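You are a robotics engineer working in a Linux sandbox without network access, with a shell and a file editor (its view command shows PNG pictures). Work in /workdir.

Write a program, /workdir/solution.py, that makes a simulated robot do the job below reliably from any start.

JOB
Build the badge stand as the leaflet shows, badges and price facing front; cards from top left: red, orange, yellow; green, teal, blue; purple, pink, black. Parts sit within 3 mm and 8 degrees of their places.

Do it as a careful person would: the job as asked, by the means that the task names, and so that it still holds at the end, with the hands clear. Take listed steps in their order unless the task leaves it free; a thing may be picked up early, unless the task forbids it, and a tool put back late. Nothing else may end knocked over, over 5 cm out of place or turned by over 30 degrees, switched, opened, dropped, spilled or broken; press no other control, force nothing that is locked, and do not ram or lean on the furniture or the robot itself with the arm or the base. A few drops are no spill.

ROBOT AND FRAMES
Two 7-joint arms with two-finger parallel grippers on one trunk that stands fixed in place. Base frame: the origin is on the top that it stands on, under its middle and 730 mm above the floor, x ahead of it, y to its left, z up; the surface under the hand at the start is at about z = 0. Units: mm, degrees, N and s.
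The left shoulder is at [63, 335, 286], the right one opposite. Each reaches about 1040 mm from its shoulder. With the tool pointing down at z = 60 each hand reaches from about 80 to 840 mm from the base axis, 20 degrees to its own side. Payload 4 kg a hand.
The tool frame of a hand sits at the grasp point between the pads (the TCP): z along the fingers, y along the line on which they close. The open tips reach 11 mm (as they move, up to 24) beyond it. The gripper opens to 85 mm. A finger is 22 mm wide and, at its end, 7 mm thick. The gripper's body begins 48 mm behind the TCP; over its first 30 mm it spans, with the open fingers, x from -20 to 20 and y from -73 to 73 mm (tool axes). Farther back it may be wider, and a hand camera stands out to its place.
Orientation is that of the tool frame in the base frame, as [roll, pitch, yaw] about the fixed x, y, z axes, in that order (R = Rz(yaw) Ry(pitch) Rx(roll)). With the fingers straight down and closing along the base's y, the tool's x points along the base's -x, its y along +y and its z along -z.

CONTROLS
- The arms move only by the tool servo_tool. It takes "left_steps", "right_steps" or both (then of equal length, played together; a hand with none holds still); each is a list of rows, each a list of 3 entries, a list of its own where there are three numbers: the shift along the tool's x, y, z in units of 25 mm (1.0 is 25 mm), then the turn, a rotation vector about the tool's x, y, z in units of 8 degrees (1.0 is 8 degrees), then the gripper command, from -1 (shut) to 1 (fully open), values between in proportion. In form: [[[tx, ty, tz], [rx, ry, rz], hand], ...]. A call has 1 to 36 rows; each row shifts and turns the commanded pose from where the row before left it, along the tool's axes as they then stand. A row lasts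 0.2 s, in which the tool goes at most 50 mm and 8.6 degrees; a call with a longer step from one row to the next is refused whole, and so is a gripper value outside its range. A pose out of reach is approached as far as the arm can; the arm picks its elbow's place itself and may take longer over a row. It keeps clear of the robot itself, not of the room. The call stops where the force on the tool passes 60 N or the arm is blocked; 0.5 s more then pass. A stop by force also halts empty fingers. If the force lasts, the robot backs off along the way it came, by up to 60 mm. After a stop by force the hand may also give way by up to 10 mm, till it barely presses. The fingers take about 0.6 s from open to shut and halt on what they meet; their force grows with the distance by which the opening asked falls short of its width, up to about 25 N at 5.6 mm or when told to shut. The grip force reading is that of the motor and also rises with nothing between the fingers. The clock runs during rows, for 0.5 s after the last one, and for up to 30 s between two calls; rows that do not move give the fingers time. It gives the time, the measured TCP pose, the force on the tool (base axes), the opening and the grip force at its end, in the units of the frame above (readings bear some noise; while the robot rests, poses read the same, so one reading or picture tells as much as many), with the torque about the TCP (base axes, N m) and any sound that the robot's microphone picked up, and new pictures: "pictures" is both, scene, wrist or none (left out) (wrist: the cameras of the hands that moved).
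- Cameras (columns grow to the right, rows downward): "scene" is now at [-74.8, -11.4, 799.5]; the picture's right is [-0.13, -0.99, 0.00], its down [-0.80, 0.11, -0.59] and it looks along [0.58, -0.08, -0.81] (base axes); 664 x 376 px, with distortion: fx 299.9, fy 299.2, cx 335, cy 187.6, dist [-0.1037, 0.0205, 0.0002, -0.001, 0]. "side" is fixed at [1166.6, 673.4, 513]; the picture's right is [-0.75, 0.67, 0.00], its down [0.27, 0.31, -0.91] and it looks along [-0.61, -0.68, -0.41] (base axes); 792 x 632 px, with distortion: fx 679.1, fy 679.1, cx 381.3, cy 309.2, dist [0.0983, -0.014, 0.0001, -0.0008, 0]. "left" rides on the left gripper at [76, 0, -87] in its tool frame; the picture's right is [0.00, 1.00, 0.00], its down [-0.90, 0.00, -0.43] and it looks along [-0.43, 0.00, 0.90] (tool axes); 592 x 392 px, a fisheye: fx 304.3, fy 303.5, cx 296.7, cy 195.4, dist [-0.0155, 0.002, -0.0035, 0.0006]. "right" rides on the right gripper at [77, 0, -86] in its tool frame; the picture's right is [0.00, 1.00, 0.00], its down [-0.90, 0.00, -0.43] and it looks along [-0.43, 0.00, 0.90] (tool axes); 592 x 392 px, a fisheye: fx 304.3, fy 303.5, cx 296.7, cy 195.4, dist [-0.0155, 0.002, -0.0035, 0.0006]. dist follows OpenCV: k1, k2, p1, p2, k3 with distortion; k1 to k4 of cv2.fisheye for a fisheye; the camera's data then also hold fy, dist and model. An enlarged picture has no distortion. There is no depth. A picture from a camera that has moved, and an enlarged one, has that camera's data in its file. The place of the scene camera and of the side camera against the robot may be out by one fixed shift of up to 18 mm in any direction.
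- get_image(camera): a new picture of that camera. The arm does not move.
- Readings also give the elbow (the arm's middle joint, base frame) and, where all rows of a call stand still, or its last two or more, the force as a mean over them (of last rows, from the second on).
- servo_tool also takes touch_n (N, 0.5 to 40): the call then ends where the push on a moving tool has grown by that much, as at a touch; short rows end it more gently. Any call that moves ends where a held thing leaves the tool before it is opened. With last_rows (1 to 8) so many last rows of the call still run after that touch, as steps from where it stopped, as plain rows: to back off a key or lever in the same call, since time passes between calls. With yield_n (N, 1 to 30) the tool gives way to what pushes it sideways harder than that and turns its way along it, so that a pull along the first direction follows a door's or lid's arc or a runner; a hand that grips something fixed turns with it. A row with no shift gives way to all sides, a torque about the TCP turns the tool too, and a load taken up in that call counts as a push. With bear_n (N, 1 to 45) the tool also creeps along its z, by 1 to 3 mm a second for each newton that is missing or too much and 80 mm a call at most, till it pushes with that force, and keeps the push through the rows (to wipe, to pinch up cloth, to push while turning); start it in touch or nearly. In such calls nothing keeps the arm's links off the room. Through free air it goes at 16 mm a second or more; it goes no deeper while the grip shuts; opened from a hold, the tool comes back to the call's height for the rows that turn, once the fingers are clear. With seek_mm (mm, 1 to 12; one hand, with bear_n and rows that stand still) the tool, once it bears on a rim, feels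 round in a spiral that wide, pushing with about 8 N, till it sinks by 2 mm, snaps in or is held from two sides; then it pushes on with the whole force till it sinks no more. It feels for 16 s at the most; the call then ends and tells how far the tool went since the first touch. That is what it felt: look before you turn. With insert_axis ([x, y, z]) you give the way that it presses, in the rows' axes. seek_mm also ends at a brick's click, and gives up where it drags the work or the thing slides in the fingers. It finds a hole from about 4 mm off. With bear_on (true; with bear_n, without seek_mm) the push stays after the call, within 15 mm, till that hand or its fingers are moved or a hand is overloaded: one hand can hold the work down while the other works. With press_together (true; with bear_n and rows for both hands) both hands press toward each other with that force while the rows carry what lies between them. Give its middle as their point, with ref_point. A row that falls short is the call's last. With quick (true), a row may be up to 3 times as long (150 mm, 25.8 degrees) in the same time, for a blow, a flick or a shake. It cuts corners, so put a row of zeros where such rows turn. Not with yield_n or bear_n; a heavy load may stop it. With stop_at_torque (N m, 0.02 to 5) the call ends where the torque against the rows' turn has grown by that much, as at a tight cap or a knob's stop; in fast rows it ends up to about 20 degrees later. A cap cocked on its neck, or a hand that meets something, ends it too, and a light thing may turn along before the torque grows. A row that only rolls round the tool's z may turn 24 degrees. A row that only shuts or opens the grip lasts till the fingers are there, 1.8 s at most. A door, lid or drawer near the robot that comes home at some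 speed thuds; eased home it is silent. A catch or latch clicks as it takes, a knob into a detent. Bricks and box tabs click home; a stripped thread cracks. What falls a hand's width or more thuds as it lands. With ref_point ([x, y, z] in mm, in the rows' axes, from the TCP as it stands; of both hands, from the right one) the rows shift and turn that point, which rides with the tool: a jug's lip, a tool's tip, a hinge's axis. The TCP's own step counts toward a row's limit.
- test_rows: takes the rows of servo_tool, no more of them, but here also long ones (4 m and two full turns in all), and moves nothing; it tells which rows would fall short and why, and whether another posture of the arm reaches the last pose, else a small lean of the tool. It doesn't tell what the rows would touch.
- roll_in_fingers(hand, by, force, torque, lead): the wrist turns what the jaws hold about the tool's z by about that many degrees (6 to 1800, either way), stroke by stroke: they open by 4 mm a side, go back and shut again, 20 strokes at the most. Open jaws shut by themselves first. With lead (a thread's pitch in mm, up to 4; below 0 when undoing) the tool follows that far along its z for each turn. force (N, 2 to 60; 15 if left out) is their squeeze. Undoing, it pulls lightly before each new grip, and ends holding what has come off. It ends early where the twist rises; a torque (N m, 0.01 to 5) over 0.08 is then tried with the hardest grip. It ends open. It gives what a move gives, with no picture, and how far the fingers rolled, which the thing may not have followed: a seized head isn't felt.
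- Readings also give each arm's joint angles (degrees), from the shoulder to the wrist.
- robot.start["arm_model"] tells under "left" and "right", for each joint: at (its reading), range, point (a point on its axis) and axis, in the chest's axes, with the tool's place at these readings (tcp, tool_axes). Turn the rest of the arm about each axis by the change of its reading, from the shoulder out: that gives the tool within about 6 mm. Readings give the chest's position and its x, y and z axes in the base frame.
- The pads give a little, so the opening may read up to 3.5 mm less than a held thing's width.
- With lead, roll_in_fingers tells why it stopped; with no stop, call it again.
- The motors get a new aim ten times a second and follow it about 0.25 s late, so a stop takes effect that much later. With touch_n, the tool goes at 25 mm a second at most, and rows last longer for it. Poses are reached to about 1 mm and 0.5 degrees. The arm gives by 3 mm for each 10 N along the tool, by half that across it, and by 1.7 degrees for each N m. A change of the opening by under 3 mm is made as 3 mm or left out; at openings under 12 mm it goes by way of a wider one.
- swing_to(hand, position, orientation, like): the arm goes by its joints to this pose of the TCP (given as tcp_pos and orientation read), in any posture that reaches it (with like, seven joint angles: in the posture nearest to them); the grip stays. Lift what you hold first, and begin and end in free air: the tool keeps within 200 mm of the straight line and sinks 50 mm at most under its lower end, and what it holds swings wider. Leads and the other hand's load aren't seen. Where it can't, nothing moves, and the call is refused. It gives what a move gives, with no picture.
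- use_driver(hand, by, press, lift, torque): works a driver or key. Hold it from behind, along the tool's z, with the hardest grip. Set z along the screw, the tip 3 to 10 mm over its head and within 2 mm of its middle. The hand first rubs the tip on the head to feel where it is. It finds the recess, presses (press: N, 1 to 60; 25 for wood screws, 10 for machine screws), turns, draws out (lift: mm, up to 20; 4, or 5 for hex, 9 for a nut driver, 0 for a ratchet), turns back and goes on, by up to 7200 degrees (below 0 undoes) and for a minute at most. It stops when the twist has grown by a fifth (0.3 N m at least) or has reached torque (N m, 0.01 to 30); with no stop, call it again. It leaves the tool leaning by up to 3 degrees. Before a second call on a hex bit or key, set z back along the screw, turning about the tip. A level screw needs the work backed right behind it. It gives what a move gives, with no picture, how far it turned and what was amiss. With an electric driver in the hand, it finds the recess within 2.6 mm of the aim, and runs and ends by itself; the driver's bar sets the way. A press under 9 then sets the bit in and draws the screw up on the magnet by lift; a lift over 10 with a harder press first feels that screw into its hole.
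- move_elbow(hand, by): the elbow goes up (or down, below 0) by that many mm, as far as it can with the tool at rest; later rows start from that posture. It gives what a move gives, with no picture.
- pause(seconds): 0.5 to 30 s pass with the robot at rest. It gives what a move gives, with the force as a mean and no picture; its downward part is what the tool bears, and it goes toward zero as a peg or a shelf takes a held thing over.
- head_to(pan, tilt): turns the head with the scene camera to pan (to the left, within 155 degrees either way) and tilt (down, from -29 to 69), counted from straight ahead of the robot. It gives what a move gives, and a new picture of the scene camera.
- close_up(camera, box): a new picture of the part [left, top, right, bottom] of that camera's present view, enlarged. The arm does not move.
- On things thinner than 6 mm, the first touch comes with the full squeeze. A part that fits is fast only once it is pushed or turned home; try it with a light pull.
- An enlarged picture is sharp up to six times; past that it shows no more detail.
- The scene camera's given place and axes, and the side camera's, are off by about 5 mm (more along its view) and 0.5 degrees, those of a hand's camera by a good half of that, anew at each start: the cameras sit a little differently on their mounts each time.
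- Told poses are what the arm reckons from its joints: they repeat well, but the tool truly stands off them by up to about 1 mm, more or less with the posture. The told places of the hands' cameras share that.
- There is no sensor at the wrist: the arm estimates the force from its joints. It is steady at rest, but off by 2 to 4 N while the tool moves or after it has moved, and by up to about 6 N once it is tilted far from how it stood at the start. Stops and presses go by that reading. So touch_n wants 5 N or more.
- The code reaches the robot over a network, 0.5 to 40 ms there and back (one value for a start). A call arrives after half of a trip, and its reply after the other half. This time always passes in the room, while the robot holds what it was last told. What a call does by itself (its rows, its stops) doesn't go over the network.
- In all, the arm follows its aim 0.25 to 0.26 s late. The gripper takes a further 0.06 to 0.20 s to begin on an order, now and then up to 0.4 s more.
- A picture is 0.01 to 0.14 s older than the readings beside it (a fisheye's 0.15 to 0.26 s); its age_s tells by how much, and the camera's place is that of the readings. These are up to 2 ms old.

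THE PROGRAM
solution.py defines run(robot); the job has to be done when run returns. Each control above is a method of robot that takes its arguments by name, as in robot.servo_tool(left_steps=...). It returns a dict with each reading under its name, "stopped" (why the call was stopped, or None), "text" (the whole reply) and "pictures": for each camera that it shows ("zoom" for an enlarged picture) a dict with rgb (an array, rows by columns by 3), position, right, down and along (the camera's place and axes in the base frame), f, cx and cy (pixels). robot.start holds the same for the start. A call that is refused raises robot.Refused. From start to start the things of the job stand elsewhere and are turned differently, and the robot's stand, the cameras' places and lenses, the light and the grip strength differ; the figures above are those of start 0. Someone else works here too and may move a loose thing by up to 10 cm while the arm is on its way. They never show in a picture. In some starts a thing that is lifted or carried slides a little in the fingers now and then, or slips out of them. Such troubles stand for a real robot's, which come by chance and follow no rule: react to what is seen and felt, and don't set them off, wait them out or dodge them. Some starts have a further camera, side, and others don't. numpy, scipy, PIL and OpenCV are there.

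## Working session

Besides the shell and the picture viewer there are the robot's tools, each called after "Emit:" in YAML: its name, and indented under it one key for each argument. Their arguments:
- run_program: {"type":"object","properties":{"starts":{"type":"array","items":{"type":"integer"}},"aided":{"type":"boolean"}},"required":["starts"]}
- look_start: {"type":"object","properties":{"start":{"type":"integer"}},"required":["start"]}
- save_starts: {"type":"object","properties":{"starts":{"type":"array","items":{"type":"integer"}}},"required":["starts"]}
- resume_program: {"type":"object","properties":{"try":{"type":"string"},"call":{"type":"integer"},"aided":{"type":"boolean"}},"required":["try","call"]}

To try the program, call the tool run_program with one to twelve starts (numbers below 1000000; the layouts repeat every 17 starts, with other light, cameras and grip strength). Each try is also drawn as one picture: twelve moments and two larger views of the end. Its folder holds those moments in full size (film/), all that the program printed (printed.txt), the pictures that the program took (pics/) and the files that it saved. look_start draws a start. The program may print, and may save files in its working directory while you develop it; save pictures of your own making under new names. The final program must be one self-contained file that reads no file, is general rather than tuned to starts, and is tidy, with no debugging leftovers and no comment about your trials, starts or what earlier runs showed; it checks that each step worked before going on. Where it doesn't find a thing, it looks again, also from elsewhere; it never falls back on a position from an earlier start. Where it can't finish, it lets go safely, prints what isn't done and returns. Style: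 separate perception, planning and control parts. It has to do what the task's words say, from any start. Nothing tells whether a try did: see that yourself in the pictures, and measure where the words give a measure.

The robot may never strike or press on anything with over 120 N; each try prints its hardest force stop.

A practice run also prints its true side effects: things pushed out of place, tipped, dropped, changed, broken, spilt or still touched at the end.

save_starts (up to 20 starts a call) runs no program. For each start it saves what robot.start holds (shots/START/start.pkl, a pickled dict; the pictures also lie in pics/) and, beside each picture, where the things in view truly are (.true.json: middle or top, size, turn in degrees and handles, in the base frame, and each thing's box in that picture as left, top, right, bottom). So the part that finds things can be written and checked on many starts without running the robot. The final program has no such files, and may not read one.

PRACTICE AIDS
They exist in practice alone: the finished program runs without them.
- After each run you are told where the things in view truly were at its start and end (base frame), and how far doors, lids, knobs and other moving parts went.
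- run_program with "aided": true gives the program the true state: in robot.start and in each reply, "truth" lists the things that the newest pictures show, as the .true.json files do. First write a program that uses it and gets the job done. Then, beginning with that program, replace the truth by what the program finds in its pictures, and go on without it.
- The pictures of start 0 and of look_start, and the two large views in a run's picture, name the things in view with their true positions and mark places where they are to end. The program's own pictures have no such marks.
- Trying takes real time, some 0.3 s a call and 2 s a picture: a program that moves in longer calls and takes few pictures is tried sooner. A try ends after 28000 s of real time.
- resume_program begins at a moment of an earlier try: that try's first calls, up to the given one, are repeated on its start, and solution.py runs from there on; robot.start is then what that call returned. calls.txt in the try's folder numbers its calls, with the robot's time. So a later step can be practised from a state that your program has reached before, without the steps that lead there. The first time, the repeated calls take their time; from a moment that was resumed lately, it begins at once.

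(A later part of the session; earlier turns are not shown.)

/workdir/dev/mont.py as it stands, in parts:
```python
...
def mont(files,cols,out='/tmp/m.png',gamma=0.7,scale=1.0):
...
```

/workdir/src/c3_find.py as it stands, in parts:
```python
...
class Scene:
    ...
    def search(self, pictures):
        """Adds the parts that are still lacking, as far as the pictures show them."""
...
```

Emit:
run_program:
  starts: [0,4,6,8,9,10,11,12]
  aided: true

```text
start 0: the program ran to its end; ended at 570 s after 226 calls; force stops 0; side effects: none; picture: runs/011_start0/film.png
truly, at the start (base frame, mm): stepped cheek middle [725.0, -45.0, 57.0], turned 90.0 degrees; stepped cheek middle [725.0, 125.0, 57.0], turned 90.0 degrees; plain rail middle [575.0, -157.0, 20.0], turned 180.0 degrees; plain rail middle [575.0, -267.0, 20.0], turned 180.0 degrees; drilled rail middle [575.0, -212.0, 20.0], turned 180.0 degrees; dowel post middle [725.0, 255.0, 61.0], turned 90.0 degrees; dowel post middle [725.0, 325.0, 61.0], turned 90.0 degrees; header sign middle [575.0, -322.0, 30.0], turned 180.0 degrees; price slate middle [660.0, 320.0, 25.0], turned 90.0 degrees; red badge card middle [563.0, 220.0, 44.0], turned 90.0 degrees; orange badge card middle [663.0, 220.0, 44.0], turned 90.0 degrees; yellow badge card middle [463.0, 320.0, 44.0], turned 90.0 degrees; green badge card middle [613.0, 220.0, 44.0], turned 90.0 degrees; teal badge card middle [513.0, 220.0, 44.0], turned 90.0 degrees; blue badge card middle [513.0, 320.0, 44.0], turned 90.0 degrees; purple badge card middle [463.0, 220.0, 44.0], turned 90.0 degrees
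truly, at the end (base frame, mm): stepped cheek middle [725.0, -45.0, 57.0], turned 90.0 degrees; stepped cheek middle [728.0, 125.0, 57.0], turned 90.0 degrees; plain rail middle [575.0, -157.0, 20.0], turned 180.0 degrees; plain rail middle [575.0, -267.0, 20.0], turned 180.0 degrees; drilled rail middle [575.0, -212.0, 20.0], turned 180.0 degrees; dowel post middle [725.0, 255.0, 61.0], turned 90.0 degrees; dowel post middle [725.0, 325.0, 61.0], turned 90.0 degrees; header sign middle [575.0, -322.0, 30.0], turned 180.0 degrees; price slate middle [660.0, 320.0, 25.0], turned 90.0 degrees; red badge card middle [627.0, 220.0, 22.0], turned 90.0 degrees; orange badge card middle [701.0, 216.0, 29.0], turned 82.0 degrees; yellow badge card middle [464.0, 321.0, 44.0], turned 90.0 degrees; green badge card middle [679.0, 218.0, 31.0], turned 83.0 degrees; teal badge card middle [549.0, 220.0, 23.0], turned 90.0 degrees; blue badge card middle [537.0, 320.0, 40.0], turned 90.0 degrees; purple badge card middle [463.0, 220.0, 44.0], turned 90.0 degrees
done

start 4: the program ran to its end; ended at 610 s after 236 calls; force stops 0; side effects: none; picture: runs/011_start4/film.png
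truly, at the start (base frame, mm): stepped cheek middle [725.0, -45.0, 57.0], turned 90.0 degrees; stepped cheek middle [725.0, 125.0, 57.0], turned 90.0 degrees; plain rail middle [575.0, -157.0, 20.0], turned 180.0 degrees; plain rail middle [575.0, -267.0, 20.0], turned 180.0 degrees; drilled rail middle [575.0, -212.0, 20.0], turned 180.0 degrees; dowel post middle [725.0, 255.0, 61.0], turned 90.0 degrees; dowel post middle [725.0, 325.0, 61.0], turned 90.0 degrees; header sign middle [639.0, -325.0, 30.0], turned 7.0 degrees; price slate middle [660.0, 320.0, 25.0], turned 90.0 degrees; red badge card middle [563.0, 220.0, 44.0], turned 90.0 degrees; orange badge card middle [663.0, 220.0, 44.0], turned 90.0 degrees; yellow badge card middle [463.0, 320.0, 44.0], turned 90.0 degrees; green badge card middle [613.0, 220.0, 44.0], turned 90.0 degrees; teal badge card middle [513.0, 220.0, 44.0], turned 90.0 degrees; blue badge card middle [513.0, 320.0, 44.0], turned 90.0 degrees; purple badge card middle [463.0, 220.0, 44.0], turned 90.0 degrees
truly, at the end (base frame, mm): stepped cheek middle [725.0, -45.0, 57.0], turned 90.0 degrees; stepped cheek middle [725.0, 125.0, 57.0], turned 90.0 degrees; plain rail middle [575.0, -157.0, 20.0], turned 180.0 degrees; plain rail middle [575.0, -267.0, 20.0], turned 180.0 degrees; drilled rail middle [575.0, -212.0, 20.0], turned 180.0 degrees; dowel post middle [725.0, 255.0, 61.0], turned 90.0 degrees; dowel post middle [725.0, 325.0, 61.0], turned 90.0 degrees; header sign middle [639.0, -325.0, 30.0], turned 7.0 degrees; price slate middle [660.0, 320.0, 25.0], turned 90.0 degrees; red badge card middle [564.0, 221.0, 44.0], turned 90.0 degrees; orange badge card middle [663.0, 224.0, 44.0], turned 90.0 degrees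; yellow badge card middle [464.0, 322.0, 44.0], turned 90.0 degrees; green badge card middle [623.0, 210.0, 23.0], turned 92.0 degrees; teal badge card middle [514.0, 220.0, 44.0], turned 90.0 degrees; blue badge card middle [495.0, 216.0, 37.0], turned 90.0 degrees; purple badge card middle [464.0, 220.0, 44.0], turned 90.0 degrees
done

start 6: the program ran to its end; ended at 501 s after 193 calls; force stops 0; side effects: none; picture: runs/011_start6/film.png
truly, at the start (base frame, mm): stepped cheek middle [725.0, -45.0, 57.0], turned 90.0 degrees; stepped cheek middle [725.0, 125.0, 57.0], turned 90.0 degrees; plain rail middle [575.0, -157.0, 20.0], turned 180.0 degrees; plain rail middle [575.0, -267.0, 20.0], turned 180.0 degrees; drilled rail middle [575.0, -212.0, 20.0], turned 180.0 degrees; dowel post middle [725.0, 255.0, 61.0], turned 90.0 degrees; dowel post middle [725.0, 325.0, 61.0], turned 90.0 degrees; header sign middle [575.0, -322.0, 30.0], turned 180.0 degrees; price slate middle [660.0, 320.0, 25.0], turned 90.0 degrees; red badge card middle [563.0, 220.0, 44.0], turned 90.0 degrees; orange badge card middle [663.0, 220.0, 44.0], turned 90.0 degrees; yellow badge card middle [463.0, 320.0, 44.0], turned 90.0 degrees; green badge card middle [613.0, 220.0, 44.0], turned 90.0 degrees; teal badge card middle [513.0, 220.0, 44.0], turned 90.0 degrees; blue badge card middle [513.0, 320.0, 44.0], turned 90.0 degrees; purple badge card middle [463.0, 220.0, 44.0], turned 90.0 degrees
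truly, at the end (base frame, mm): stepped cheek middle [725.0, -45.0, 57.0], turned 90.0 degrees; stepped cheek middle [725.0, 125.0, 57.0], turned 90.0 degrees; plain rail middle [575.0, -157.0, 20.0], turned 180.0 degrees; plain rail middle [575.0, -267.0, 20.0], turned 180.0 degrees; drilled rail middle [575.0, -212.0, 20.0], turned 180.0 degrees; dowel post middle [725.0, 255.0, 61.0], turned 90.0 degrees; dowel post middle [725.0, 325.0, 61.0], turned 90.0 degrees; header sign middle [575.0, -322.0, 30.0], turned 180.0 degrees; price slate middle [660.0, 320.0, 25.0], turned 90.0 degrees; red badge card middle [563.0, 218.0, 44.0], turned 90.0 degrees; orange badge card middle [692.0, 217.0, 15.0], turned 69.0 degrees; yellow badge card middle [464.0, 319.0, 44.0], turned 90.0 degrees; green badge card middle [613.0, 217.0, 44.0], turned 90.0 degrees; teal badge card middle [514.0, 221.0, 44.0], turned 90.0 degrees; blue badge card middle [537.0, 320.0, 40.0], turned 90.0 degrees; purple badge card middle [464.0, 220.0, 44.0], turned 90.0 degrees
done

start 8: the program ran to its end; ended at 610 s after 236 calls; force stops 0; side effects: none; picture: runs/011_start8/film.png
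truly, at the start (base frame, mm): stepped cheek middle [725.0, -45.0, 57.0], turned 90.0 degrees; stepped cheek middle [725.0, 125.0, 57.0], turned 90.0 degrees; plain rail middle [575.0, -157.0, 20.0], turned 180.0 degrees; plain rail middle [575.0, -267.0, 20.0], turned 180.0 degrees; drilled rail middle [575.0, -212.0, 20.0], turned 180.0 degrees; dowel post middle [725.0, 255.0, 61.0], turned 90.0 degrees; dowel post middle [725.0, 325.0, 61.0], turned 90.0 degrees; header sign middle [575.0, -322.0, 30.0], turned 180.0 degrees; price slate middle [660.0, 320.0, 25.0], turned 90.0 degrees; red badge card middle [563.0, 220.0, 44.0], turned 90.0 degrees; orange badge card middle [663.0, 220.0, 44.0], turned 90.0 degrees; yellow badge card middle [463.0, 320.0, 44.0], turned 90.0 degrees; green badge card middle [613.0, 220.0, 44.0], turned 90.0 degrees; teal badge card middle [513.0, 220.0, 44.0], turned 90.0 degrees; blue badge card middle [513.0, 320.0, 44.0], turned 90.0 degrees; purple badge card middle [463.0, 220.0, 44.0], turned 90.0 degrees
truly, at the end (base frame, mm): stepped cheek middle [725.0, -45.0, 57.0], turned 90.0 degrees; stepped cheek middle [725.0, 125.0, 57.0], turned 90.0 degrees; plain rail middle [575.0, -157.0, 20.0], turned -180.0 degrees; plain rail middle [575.0, -267.0, 20.0], turned -180.0 degrees; drilled rail middle [575.0, -212.0, 20.0], turned -180.0 degrees; dowel post middle [725.0, 255.0, 61.0], turned 90.0 degrees; dowel post middle [725.0, 325.0, 61.0], turned 90.0 degrees; header sign middle [575.0, -322.0, 30.0], turned -180.0 degrees; price slate middle [660.0, 320.0, 25.0], turned 90.0 degrees; red badge card middle [564.0, 222.0, 44.0], turned 90.0 degrees; orange badge card middle [664.0, 220.0, 44.0], turned 90.0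 degrees; yellow badge card middle [463.0, 320.0, 44.0], turned 90.0 degrees; green badge card middle [614.0, 221.0, 44.0], turned 90.0 degrees; teal badge card middle [514.0, 221.0, 44.0], turned 90.0 degrees; blue badge card middle [524.0, 321.0, 22.0], turned 90.0 degrees; purple badge card middle [464.0, 220.0, 44.0], turned 90.0 degrees
done

start 9: the program ran to its end; ended at 623 s after 238 calls; force stops 0; side effects: none; picture: runs/011_start9/film.png
truly, at the start (base frame, mm): stepped cheek middle [725.0, -45.0, 57.0], turned 90.0 degrees; stepped cheek middle [725.0, 125.0, 57.0], turned 90.0 degrees; plain rail middle [575.0, -157.0, 20.0], turned 180.0 degrees; plain rail middle [575.0, -267.0, 20.0], turned 180.0 degrees; drilled rail middle [575.0, -212.0, 20.0], turned 180.0 degrees; dowel post middle [725.0, 255.0, 61.0], turned 90.0 degrees; dowel post middle [725.0, 325.0, 61.0], turned 90.0 degrees; header sign middle [640.0, -322.0, 30.0], turned 176.0 degrees; price slate middle [660.0, 320.0, 25.0], turned 90.0 degrees; red badge card middle [563.0, 220.0, 44.0], turned 90.0 degrees; orange badge card middle [663.0, 220.0, 44.0], turned 90.0 degrees; yellow badge card middle [463.0, 320.0, 44.0], turned 90.0 degrees; green badge card middle [613.0, 220.0, 44.0], turned 90.0 degrees; teal badge card middle [513.0, 220.0, 44.0], turned 90.0 degrees; blue badge card middle [513.0, 320.0, 44.0], turned 90.0 degrees; purple badge card middle [463.0, 220.0, 44.0], turned 90.0 degrees
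truly, at the end (base frame, mm): stepped cheek middle [725.0, -45.0, 57.0], turned 90.0 degrees; stepped cheek middle [725.0, 125.0, 57.0], turned 90.0 degrees; plain rail middle [575.0, -157.0, 20.0], turned 180.0 degrees; plain rail middle [575.0, -267.0, 20.0], turned 180.0 degrees; drilled rail middle [575.0, -212.0, 20.0], turned 180.0 degrees; dowel post middle [725.0, 255.0, 61.0], turned 90.0 degrees; dowel post middle [725.0, 325.0, 61.0], turned 90.0 degrees; header sign middle [640.0, -322.0, 30.0], turned 176.0 degrees; price slate middle [660.0, 320.0, 25.0], turned 90.0 degrees; red badge card middle [564.0, 220.0, 44.0], turned 90.0 degrees; orange badge card middle [664.0, 219.0, 44.0], turned 90.0 degrees; yellow badge card middle [464.0, 321.0, 44.0], turned 90.0 degrees; green badge card middle [613.0, 219.0, 44.0], turned 90.0 degrees; teal badge card middle [514.0, 221.0, 44.0], turned 90.0 degrees; blue badge card middle [514.0, 320.0, 44.0], turned 90.0 degrees; purple badge card middle [464.0, 219.0, 44.0], turned 90.0 degrees
done

start 10: the program ran to its end; ended at 607 s after 238 calls; force stops 0; side effects: none; picture: runs/011_start10/film.png
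truly, at the start (base frame, mm): stepped cheek middle [725.0, -45.0, 57.0], turned 90.0 degrees; stepped cheek middle [725.0, 125.0, 57.0], turned 90.0 degrees; plain rail middle [575.0, -157.0, 20.0], turned 180.0 degrees; plain rail middle [575.0, -267.0, 20.0], turned 180.0 degrees; drilled rail middle [575.0, -212.0, 20.0], turned 180.0 degrees; dowel post middle [725.0, 255.0, 61.0], turned 90.0 degrees; dowel post middle [725.0, 325.0, 61.0], turned 90.0 degrees; header sign middle [575.0, -322.0, 30.0], turned 180.0 degrees; price slate middle [660.0, 320.0, 25.0], turned 90.0 degrees; red badge card middle [563.0, 220.0, 44.0], turned 90.0 degrees; orange badge card middle [663.0, 220.0, 44.0], turned 90.0 degrees; yellow badge card middle [463.0, 320.0, 44.0], turned 90.0 degrees; green badge card middle [613.0, 220.0, 44.0], turned 90.0 degrees; teal badge card middle [513.0, 220.0, 44.0], turned 90.0 degrees; blue badge card middle [513.0, 320.0, 44.0], turned 90.0 degrees; purple badge card middle [463.0, 220.0, 44.0], turned 90.0 degrees
truly, at the end (base frame, mm): stepped cheek middle [725.0, -45.0, 57.0], turned 90.0 degrees; stepped cheek middle [725.0, 125.0, 57.0], turned 90.0 degrees; plain rail middle [575.0, -157.0, 20.0], turned 180.0 degrees; plain rail middle [575.0, -267.0, 20.0], turned 180.0 degrees; drilled rail middle [575.0, -212.0, 20.0], turned 180.0 degrees; dowel post middle [725.0, 255.0, 61.0], turned 90.0 degrees; dowel post middle [725.0, 325.0, 61.0], turned 90.0 degrees; header sign middle [575.0, -322.0, 30.0], turned 180.0 degrees; price slate middle [660.0, 320.0, 25.0], turned 90.0 degrees; red badge card middle [564.0, 220.0, 44.0], turned 90.0 degrees; orange badge card middle [664.0, 218.0, 44.0], turned 90.0 degrees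; yellow badge card middle [464.0, 320.0, 44.0], turned 90.0 degrees; green badge card middle [613.0, 220.0, 44.0], turned 90.0 degrees; teal badge card middle [514.0, 219.0, 44.0], turned 90.0 degrees; blue badge card middle [513.0, 320.0, 44.0], turned 90.0 degrees; purple badge card middle [464.0, 220.0, 44.0], turned 90.0 degrees
done

start 11: the program ran to its end; ended at 568 s after 220 calls; force stops 0; side effects: none; picture: runs/011_start11/film.png
truly, at the start (base frame, mm): stepped cheek middle [725.0, -45.0, 57.0], turned 90.0 degrees; stepped cheek middle [725.0, 125.0, 57.0], turned 90.0 degrees; plain rail middle [575.0, -157.0, 20.0], turned 180.0 degrees; plain rail middle [575.0, -267.0, 20.0], turned 180.0 degrees; drilled rail middle [575.0, -212.0, 20.0], turned 180.0 degrees; dowel post middle [725.0, 255.0, 61.0], turned 90.0 degrees; dowel post middle [725.0, 325.0, 61.0], turned 90.0 degrees; header sign middle [593.0, -353.0, 30.0], turned -177.0 degrees; price slate middle [660.0, 320.0, 25.0], turned 90.0 degrees; red badge card middle [563.0, 220.0, 44.0], turned 90.0 degrees; orange badge card middle [663.0, 220.0, 44.0], turned 90.0 degrees; yellow badge card middle [463.0, 320.0, 44.0], turned 90.0 degrees; green badge card middle [613.0, 220.0, 44.0], turned 90.0 degrees; teal badge card middle [513.0, 220.0, 44.0], turned 90.0 degrees; blue badge card middle [513.0, 320.0, 44.0], turned 90.0 degrees; purple badge card middle [463.0, 220.0, 44.0], turned 90.0 degrees
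truly, at the end (base frame, mm): stepped cheek middle [725.0, -45.0, 57.0], turned 90.0 degrees; stepped cheek middle [728.0, 125.0, 57.0], turned 90.0 degrees; plain rail middle [575.0, -157.0, 20.0], turned 180.0 degrees; plain rail middle [575.0, -267.0, 20.0], turned 180.0 degrees; drilled rail middle [575.0, -212.0, 20.0], turned 180.0 degrees; dowel post middle [725.0, 255.0, 61.0], turned 90.0 degrees; dowel post middle [725.0, 325.0, 61.0], turned 90.0 degrees; header sign middle [593.0, -353.0, 30.0], turned -177.0 degrees; price slate middle [660.0, 320.0, 25.0], turned 90.0 degrees; red badge card middle [607.0, 220.0, 23.0], turned 90.0 degrees; orange badge card middle [701.0, 219.0, 29.0], turned 81.0 degrees; yellow badge card middle [463.0, 318.0, 44.0], turned 90.0 degrees; green badge card middle [673.0, 220.0, 27.0], turned 87.0 degrees; teal badge card middle [514.0, 219.0, 44.0], turned 90.0 degrees; blue badge card middle [513.0, 319.0, 44.0], turned 90.0 degrees; purple badge card middle [463.0, 220.0, 44.0], turned 90.0 degrees
done

start 12: the program ran to its end; ended at 478 s after 184 calls; force stops 0; side effects: none; picture: runs/011_start12/film.png
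truly, at the start (base frame, mm): stepped cheek middle [725.0, -45.0, 57.0], turned 90.0 degrees; stepped cheek middle [725.0, 125.0, 57.0], turned 90.0 degrees; plain rail middle [575.0, -157.0, 20.0], turned 180.0 degrees; plain rail middle [575.0, -267.0, 20.0], turned 180.0 degrees; drilled rail middle [575.0, -212.0, 20.0], turned 180.0 degrees; dowel post middle [725.0, 255.0, 61.0], turned 90.0 degrees; dowel post middle [725.0, 325.0, 61.0], turned 90.0 degrees; header sign middle [575.0, -322.0, 30.0], turned 180.0 degrees; price slate middle [660.0, 320.0, 25.0], turned 90.0 degrees; red badge card middle [563.0, 220.0, 44.0], turned 90.0 degrees; orange badge card middle [663.0, 220.0, 44.0], turned 90.0 degrees; yellow badge card middle [463.0, 320.0, 44.0], turned 90.0 degrees; green badge card middle [613.0, 220.0, 44.0], turned 90.0 degrees; teal badge card middle [513.0, 220.0, 44.0], turned 90.0 degrees; blue badge card middle [513.0, 320.0, 44.0], turned 90.0 degrees; purple badge card middle [463.0, 220.0, 44.0], turned 90.0 degrees
truly, at the end (base frame, mm): stepped cheek middle [725.0, -45.0, 57.0], turned 90.0 degrees; stepped cheek middle [725.0, 125.0, 57.0], turned 90.0 degrees; plain rail middle [575.0, -157.0, 20.0], turned 180.0 degrees; plain rail middle [575.0, -267.0, 20.0], turned 180.0 degrees; drilled rail middle [575.0, -212.0, 20.0], turned 180.0 degrees; dowel post middle [725.0, 255.0, 61.0], turned 90.0 degrees; dowel post middle [725.0, 325.0, 61.0], turned 90.0 degrees; header sign middle [575.0, -322.0, 30.0], turned 180.0 degrees; price slate middle [660.0, 320.0, 25.0], turned 90.0 degrees; red badge card middle [626.0, 220.0, 22.0], turned 89.0 degrees; orange badge card middle [691.0, 212.0, 15.0], turned 65.0 degrees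; yellow badge card middle [463.0, 321.0, 44.0], turned 90.0 degrees; green badge card middle [677.0, 217.0, 24.0], turned 73.0 degrees; teal badge card middle [514.0, 222.0, 44.0], turned 90.0 degrees; blue badge card middle [513.0, 322.0, 44.0], turned 90.0 degrees; purple badge card middle [464.0, 222.0, 44.0], turned 90.0 degrees
done
```

```bash
cd /workdir; for s in 0 4 6 8 9 10 11 12; do echo "== $s"; grep -E "PICK|putback" runs/011_start$s/trace.txt | python3 -c "
import sys,re
out=[]
for l in sys.stdin:
    if 'putback' in l: out.append('PBFAIL');continue
    m=re.search(r'PICK (\d+) (.{6}) (\w+) w (\S+) (\S+) dz (\S+) (.*)',l)
    n,c,d,w0,w1,dz,rest=m.groups()
    s=f'{c[:2]}{d[0].upper()}{w0}/{dz}'
    if 'STOP' in rest: s+='<<'+rest.strip()+'>>'
    elif dz!='None' and float(dz)<-1.6: s+='*'+rest[rest.find('],')+2:].strip()
    out.append(s)
print(' '.join(out))"; done
```

```text
== 0
reS1.6/-0.2 orD6.4/-0.3 yeS1.6/-0.3 grD6.4/-0.3 teS1.6/-4.1*0) blD6.4/-0.1 puS1.6/0.3 reD6.4/-0.1 orS1.6/-5.1*0) yeD6.4/-4.7*1) grS1.6/0.2 teD6.4/-0.5 blS1.6/0.2 PBFAIL puD6.4/0.0 reS1.6/-0.0 PBFAIL orD6.4/0.0 yeS1.6/-0.4 grD14.0/0.5 PBFAIL teS1.6/-5.8*0) PBFAIL puS1.6/0.4 orS4.4/3.8 PBFAIL yeD6.4/-6.8*1) puD6.4/0.4 yeS1.6/-22.3<<([464.0, 321.0, 44.0], 4) STOP stopped in row 5 (le at [ 0.6  0.5 22.3] after 1.4>> puS1.6/0.0
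== 4
reS1.5/0.4 orD6.4/-0.4 yeS1.5/0.4 grD6.4/-0.1 teS1.5/0.2 blD6.4/-0.1 puS1.5/-0.1 reD6.4/0.7 orS1.5/-0.4 yeD6.4/-7.4*0) grS1.5/0.1 PBFAIL teD6.4/0.5 blS1.5/-0.1 puD6.4/0.3 reS1.5/0.4 orD14.7/1.7 yeS1.5/0.3 teS1.5/0.4 blD6.4/-0.1 puS1.5/-0.3 reD6.4/-0.3 orS1.5/0.1 yeD6.4/-3.8*0) teD6.4/-0.1 blS1.5/-174.2<<([495.0, 216.0, 37.0], 33) STOP stopped in row 11 (l at [ -55.2 -154.   167.2] after 4.0>> puD6.4/-6.6*0)
== 6
reS1.6/0.0 orD6.4/0.0 yeS1.6/-0.1 grD6.4/0.5 teS1.6/0.7 PBFAIL blD6.4/0.3 puS1.6/0.1 PBFAIL reD6.4/-0.2 orS1.6/0.0 PBFAIL yeD6.4/0.4 grS1.6/0.2 blS1.6/0.3 PBFAIL reS1.6/0.2 yeS1.6/0.4 grD6.4/0.1 reD6.4/0.7 yeD6.4/-0.1 grS1.6/0.5 reS1.6/-0.4 yeS1.6/-0.2 grD6.4/-0.8
== 8
reS1.5/0.4 orD6.3/-0.5 yeS1.5/0.1 grD6.3/-0.3 teS1.5/-0.1 blD6.3/-87.0<<([524.0, 321.0, 22.0], 97) STOP stopped in row 22 (l at [ 0.  -0.3 65. ] after 6.4>> puS1.5/0.6 reD6.3/0.2 orS1.5/0.0 PBFAIL yeD6.3/-5.9*1) grS1.5/-0.4 teD6.3/-0.3 puD6.3/-0.3 reS1.5/0.3 yeS1.5/-0.3 grD6.3/0.2 teS1.5/0.6 puS1.5/0.3 reD6.3/-3.0*0) yeD6.3/0.3 grS1.5/0.3 teD6.3/-0.3 puD6.3/-3.5*0) reS1.5/-0.2 yeS1.5/0.0 grD6.3/-0.5
== 9
reS1.7/0.0 orD6.4/0.2 yeS1.7/-0.1 grD6.4/-0.6 teS1.7/-0.3 blD6.4/0.4 puS1.7/0.2 reD6.4/0.6 orS1.7/0.1 yeD6.4/-0.5 grS1.7/-0.3 teD6.4/0.5 blS1.7/0.2 PBFAIL puD6.4/-0.5 reS1.7/0.0 orD6.4/-0.3 yeS1.7/-0.1 grD6.4/0.4 teS1.7/-0.2 puS1.7/0.2 reD6.4/0.0 orS1.7/-0.4 yeD6.4/0.1 grS1.7/-0.1 teD6.4/-0.4 puD6.4/0.1
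== 10
reS1.5/0.1 PBFAIL orD6.3/0.4 yeS1.5/0.1 grD6.3/-0.2 teS1.5/-0.2 blD6.3/-0.2 puS1.5/-0.3 orS1.5/0.3 yeD6.3/-0.2 grS1.5/0.3 teD6.3/0.2 blS1.5/0.0 puD6.3/0.1 orD6.3/0.1 yeS1.5/0.2 grD6.3/0.3 teS1.5/-0.7 blD6.3/0.4 puS1.5/-0.3 orS1.5/-0.0 yeD6.3/-0.1 grS1.5/-0.2 teD6.3/-0.1 blS1.5/0.1 puD6.3/-0.1 orD6.3/-0.3
== 11
reS1.6/-0.2 PBFAIL orD6.4/0.4 yeS1.6/-0.2 grD14.8/0.2 PBFAIL teS1.6/-0.1 blD6.4/0.1 puS1.6/-0.1 orS4.4/3.8 PBFAIL yeD6.4/0.2 teD6.4/0.5 blS1.6/-0.1 puD6.4/0.4 yeS1.6/0.3 teS1.6/-0.1 blD6.4/-0.1 puS1.6/0.0 yeD6.4/-0.1 teD6.4/0.1 blS1.6/-0.3 puD6.4/-0.1 yeS1.6/-0.1 teS1.6/-0.0 blD6.4/-0.2 puS1.6/0.3
== 12
reS1.4/-0.3 PBFAIL orD6.5/0.1 yeS1.4/0.1 grD14.4/0.7 PBFAIL teS1.4/-0.0 PBFAIL blD6.5/-0.5 puS1.4/-0.4 orS4.0/4.0 PBFAIL yeD6.5/-0.1 blS1.4/0.0 puD6.5/0.1 yeS1.4/-8.6*0) blD6.5/-5.1*0) puS1.4/0.2 yeD6.5/-0.6 blS1.4/-4.2*0) puD6.5/-0.2 yeS1.4/0.2 blD6.5/-6.7*0) puS1.4/0.6
```

```bash
cd /workdir && grep -h -A1 "held w" runs/010_start0/trace.txt | grep fit | cut -c1-110; python3 - <<'E'
import sys,glob;sys.path.insert(0,'dev');from mont import mont
f=lambda s:sorted(glob.glob(f'runs/011_start{s}/pics/*_left.png'))[-1]
mont([f(0),f(4),f(6),f(8),f(11),f(12)],3)
E
```

```text
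[56 t=160]   fit14 cheek s=0.80/145 x=0.77 d=[0.13 0.81 0.02 0.14 0.31 0.1 ] | base s=0.84/126 x=0.78 st=[ 0.3
[77 t=201]   fit18 cheek s=0.82/164 x=0.78 d=[ 0.66  0.63 -0.41  0.28 -0.06  0.05] | base s=0.86/130 x=0.84 st
[97 t=236]   fit22 plain  s=0.82/201 x=0.74 d=[-0.92 -0.06 -1.08  0.33 -0.23 -0.05] | cheek s=0.73/35 x=0.74 |
[124 t=287]   fit27 plain  s=0.79/218 x=0.60 d=[ 2.07  1.01 -1.51 -0.07 -0.22  0.13] | cheek s=0.71/116 x=0.71
[144 t=319]   fit31 drille s=0.68/217 x=0.70 d=[ 0.75  0.88 -2.63  0.75  0.06  0.13] | cheek s=0.78/56 x=0.82 
[164 t=350]   fit35 red ca s=0.85/56 x=0.88 d=[ 0.19  0.41 -0.37 -0.07  0.03 -0.15] | drille s=0.72/229 x=0.70
```

View /tmp/m.png

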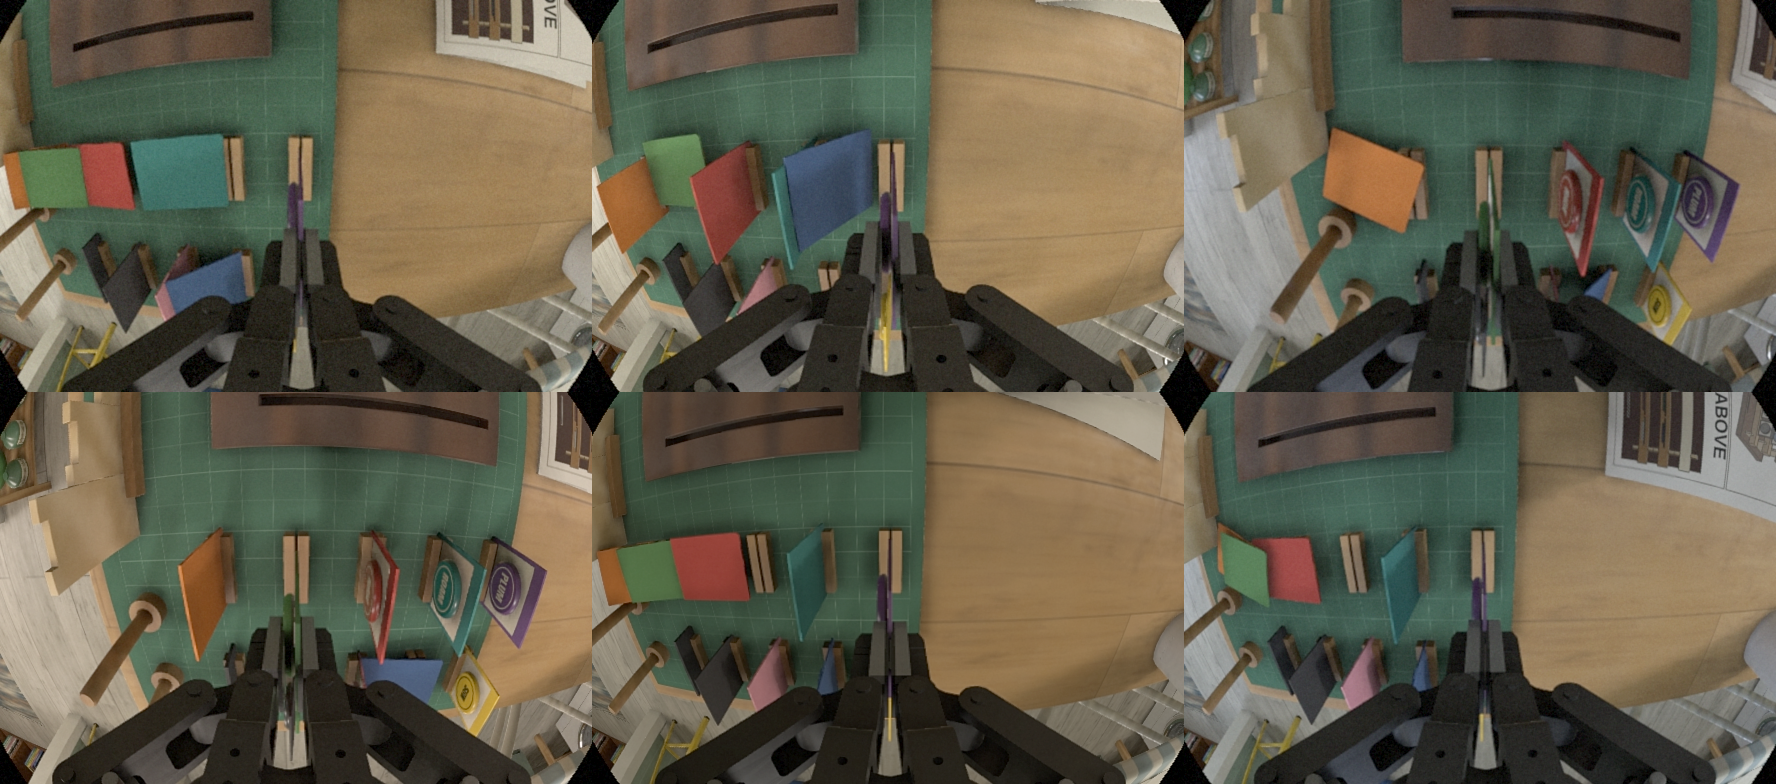

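```bash
cd /workdir && ls && wc -l src/* dev/* && cat dev/build.sh && cat src/a_geom.py src/b_shape.py
```

```text
dev
pics
runs
shots
solution.py
src
start0
   112 src/a_geom.py
   190 src/b2_parts.py
   156 src/b_shape.py
    98 src/c2_search.py
   144 src/c3_find.py
   222 src/c_fit.py
   115 src/d_kin.py
   213 src/e_plan.py
   115 src/f_control.py
   212 src/g_job.py
     6 dev/build.sh
    88 dev/dims.py
    39 dev/dims2.py
    22 dev/e1.py
    18 dev/e2.py
    50 dev/e3.py
    20 dev/e4.py
    34 dev/lib0.py
    46 dev/lib1.py
    11 dev/mont.py
    18 dev/refit.py
    24 dev/t_find.py
    36 dev/t_find2.py
    16 dev/t_find3.py
    16 dev/t_hold.py
    22 dev/t_leaf.py
    53 dev/t_plan.py
     9 dev/t_x.py
    88 dev/trace.py
    15 dev/viz.py
    35 dev/x_cheek.py
    39 dev/x_grip.py
  2282 total
#!/bin/bash
cd /workdir; cat $(ls src/*.py | sort -t/ -k2,2 | python3 -c "
import sys
o='a_geom b_shape b2_parts c_fit c2_search c3_find d_kin e_plan f_control g_job'.split()
have=set(l.strip() for l in sys.stdin)
print(' '.join(f'src/{n}.py' for n in o if f'src/{n}.py' in have))") "$@" > solution.py
import copy
import functools
import itertools
import math

import cv2
import numpy as np
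import scipy.fft
from scipy import ndimage
from scipy.optimize import linear_sum_assignment
from scipy.spatial.transform import Rotation

# ============================================================================
# Geometry.  A pose is a 4 x 4 matrix; lengths are in mm, angles in degrees.
# ============================================================================

X, Y, Z = np.eye(3)
HANDS = ("left", "right")


def vec(*values):
    return np.array(values, float)


def unit(v):
    v = np.asarray(v, float)
    return v / np.maximum(np.linalg.norm(v, axis=-1, keepdims=True), 1e-12)


def pose(rot=None, at=(0, 0, 0)):
    T = np.eye(4)
    if rot is not None:
        T[:3, :3] = rot
    T[:3, 3] = at
    return T


def shift(x=0.0, y=0.0, z=0.0):
    return pose(at=(x, y, z))


def turn(axis, degrees):
    return pose(Rotation.from_rotvec(np.radians(degrees) * unit(axis)).as_matrix())


def inv(T):
    return pose(T[:3, :3].T, -T[:3, :3].T @ T[:3, 3])


def apply(T, points):
    return np.asarray(points, float) @ T[:3, :3].T + T[:3, 3]


def rotvec(R):
    return np.degrees(Rotation.from_matrix(R[:3, :3]).as_rotvec())


def twist(step):
    """The small motion (x, y, z, rx, ry, rz) as a pose."""
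    return pose(Rotation.from_rotvec(np.radians(step[3:])).as_matrix(), step[:3])


def untwist(T):
    return np.concatenate([T[:3, 3], rotvec(T)])


def gap(A, B):
    """Distance and angle between two poses."""
    d = untwist(inv(A) @ B)
    return np.linalg.norm(d[:3]), np.linalg.norm(d[3:])


def blend(A, B, s):
    return A @ twist(untwist(inv(A) @ B) * s)


def raised(T, by):
    return shift(z=by) @ T


def at_height(T, z):
    return raised(T, z - T[2, 3])


def upright(x, y, z, yaw):
    return shift(x, y, z) @ turn(Z, yaw)


def yaw_of(T):
    return math.degrees(math.atan2(T[1, 0], T[0, 0]))


def tilt_of(T):
    return math.degrees(math.acos(np.clip(T[2, 2], -1, 1)))


def levelled(T):
    return upright(*T[:3, 3], yaw_of(T))


def spanning(a, b):
    """The pose midway between two points, with x from one to the other and z up."""
    along = unit(b - a)
    side = unit(np.cross(Z, along))
    return pose(np.array([along, side, np.cross(along, side)]).T, (a + b) / 2)


def tool_down(heading, lean=0.0):
    """Fingers down, the hand camera facing `heading`; `lean` swings the fingers that way."""
    return turn(Z, heading) @ turn(Y, -lean) @ pose(np.diag([-1.0, 1.0, -1.0]))


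# ============================================================================
# Shapes: the edges that a camera can measure and the boxes that fill the room.
# ============================================================================


class Shape:
    """Edges cut into short probes, each with its two faces, plus solid boxes."""

    PROBE = 6.0
    WIDE = 50.0

    def __init__(self):
        self.rows = []
        self.boxes = []
        self.table = None

    def edge(self, a, b, face1, face2, widths=(WIDE, WIDE), dark=(0, 0, 0), trim=0.8):
        """An edge between two faces of the given widths; `dark` points to its darker side."""
        a, b = np.asarray(a, float), np.asarray(b, float)
        length = np.linalg.norm(b - a)
        trim = min(trim / length, 0.25)
        cuts = np.linspace(trim, 1 - trim, max(1, int(length / self.PROBE + 0.37)) + 1)
        for s, t in zip(cuts, cuts[1:]):
            self.rows.append(np.concatenate([a + s * (b - a), a + t * (b - a), face1, face2, dark, widths]))

    def solid(self, low, high):
        low, high = np.asarray(low, float), np.asarray(high, float)
        self.boxes.append(((low + high) / 2, np.abs(high - low) / 2))

    def plate(self, outline, thickness, foot=True):
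        """A plate along x and z; the outline (x, z) runs anticlockwise from the foot's left end."""
        corners = [vec(x, 0, z) for x, z in outline]
        sides = list(zip(corners, corners[1:] + corners[:1]))
        normals = [np.cross(unit(b - a), -Y) for a, b in sides]
        lengths = [np.linalg.norm(b - a) for a, b in sides]
        half = Y * thickness / 2
        for i, (a, b) in enumerate(sides):
            if lengths[i] > 3 and (foot or i > 0):
                for s in (-1, 1):
                    self.edge(a + s * half, b + s * half, normals[i], s * Y, (thickness, self.WIDE))
            if normals[i - 1] @ (b - a) < 0 and (foot or i > 1):
                self.edge(a - half, a + half, normals[i - 1], normals[i], (lengths[i - 1], lengths[i]))

    def frame(self, centre, u, v, face):
        """The four edges of a dark opening, or of a print, with half sides u and v."""
        for side, run in ((u, v), (-u, v), (v, u), (-v, u)):
            yield centre + side - run, centre + side + run, face, -unit(side)

    def slot(self, centre, u, v):
        for a, b, face, inward in self.frame(centre, u, v, Z):
            self.edge(a, b, face, face, dark=inward, trim=0.5)

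    def ring(self, centre, radius, face, hole=False, count=12):
        for angle in np.arange(count) * 2 * math.pi / count:
            out = vec(math.cos(angle), math.sin(angle), 0)
            run = np.cross(Z, out) * radius * 0.2
            mid = centre + out * radius * 0.994
            self.edge(mid - run, mid + run, face, face, dark=-out * hole, trim=0)

    def probes(self, eye):
        """Rows of (start, end, face 1, face 2, dark side, face widths) for an eye in this frame."""
        if self.table is None:
            self.table = np.array(self.rows)
        return self.table

    def landmarks(self):
        """The probes that lie the same from wherever they are seen."""
        return self.probes(None)

    def solids(self):
        return np.array([box[0] for box in self.boxes]), np.array([box[1] for box in self.boxes])

    def corners(self):
        signs = np.array(list(itertools.product((-1, 1), repeat=3)))
        return np.vstack([centre + signs * half for centre, half in self.boxes])


class Rod(Shape):
    """A chamfered round post, whose outline depends on where it is seen from."""

    def __init__(self, radius, length, chamfer):
        super().__init__()
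        self.radius, self.length, self.chamfer = radius, length, chamfer
        self.solid((-radius, -radius, 0), (radius, radius, length))

    def probes(self, eye):
        seen = Shape()
        near = unit(vec(eye[0], eye[1], 0))
        side = np.cross(Z, near)
        grazing = self.radius / max(math.hypot(eye[0], eye[1]), self.radius * 1.01)
        for s in (-1, 1):
            out = self.radius * (grazing * near + s * math.sqrt(1 - grazing ** 2) * side)
            seen.edge(out + Z * 2 * self.chamfer, out + Z * (self.length - 2 * self.chamfer), near, near)
        seen.ring(Z * self.length, self.radius - self.chamfer, Z)
        for angle in np.radians([-50, -25, 0, 25, 50]):
            out = math.cos(angle) * near + math.sin(angle) * side
            steep = eye[2] > math.hypot(eye[0], eye[1])
            mid = out * self.radius + Z * self.chamfer if steep else out * (self.radius - self.chamfer)
            run = np.cross(Z, out) * 0.8
            seen.edge(mid - run, mid + run, out, out, trim=0)
        return seen.probes(eye)

    def landmarks(self):
        top = Shape()
        top.ring(Z * self.length, self.radius - self.chamfer / 2, Z)
        return top.landmarks()


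class Body:
    """A thing with a shape and a believed pose."""

    def __init__(self, name, shape, at):
        self.name, self.shape, self.pose = name, shape, at

    def moved(self, to):
        return Body(self.name, self.shape, to)

    def corners(self):
        return apply(self.pose, self.shape.corners)

    def bounds(self):
        corners = self.corners()
        return corners.min(0), corners.max(0)


def separation(a, b):
    """A lower bound of the distance between two bodies; negative where they overlap."""
    T = inv(a.pose) @ b.pose
    R = T[:3, :3]
    crossed = np.cross(np.eye(3)[:, None], R.T[None]).reshape(9, 3)
    axes = np.vstack([np.eye(3), R.T, unit(crossed[np.linalg.norm(crossed, axis=1) > 0.05])])
    (ca, ha), (cb, hb) = a.shape.solids, b.shape.solids
    apart = np.abs((ca @ axes.T)[:, None] - (apply(T, cb) @ axes.T)[None])
    return (apart - (ha @ np.abs(axes.T))[:, None] - (hb @ np.abs(axes @ R).T)[None]).max(-1).min()


def clearance(movers, obstacles, enough=40.0):
    """The least separation between the two groups, or `enough` if they are at least that far apart."""
    least = enough
    for a in movers:
        low, high = a.bounds()
        for b in obstacles:
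            other_low, other_high = b.bounds()
            if max((low - other_high).max(), (other_low - high).max()) < least:
                least = min(least, separation(a, b))
    return least


def block(low, high):
    shape = Shape()
    shape.solid(low, high)
    return shape
```

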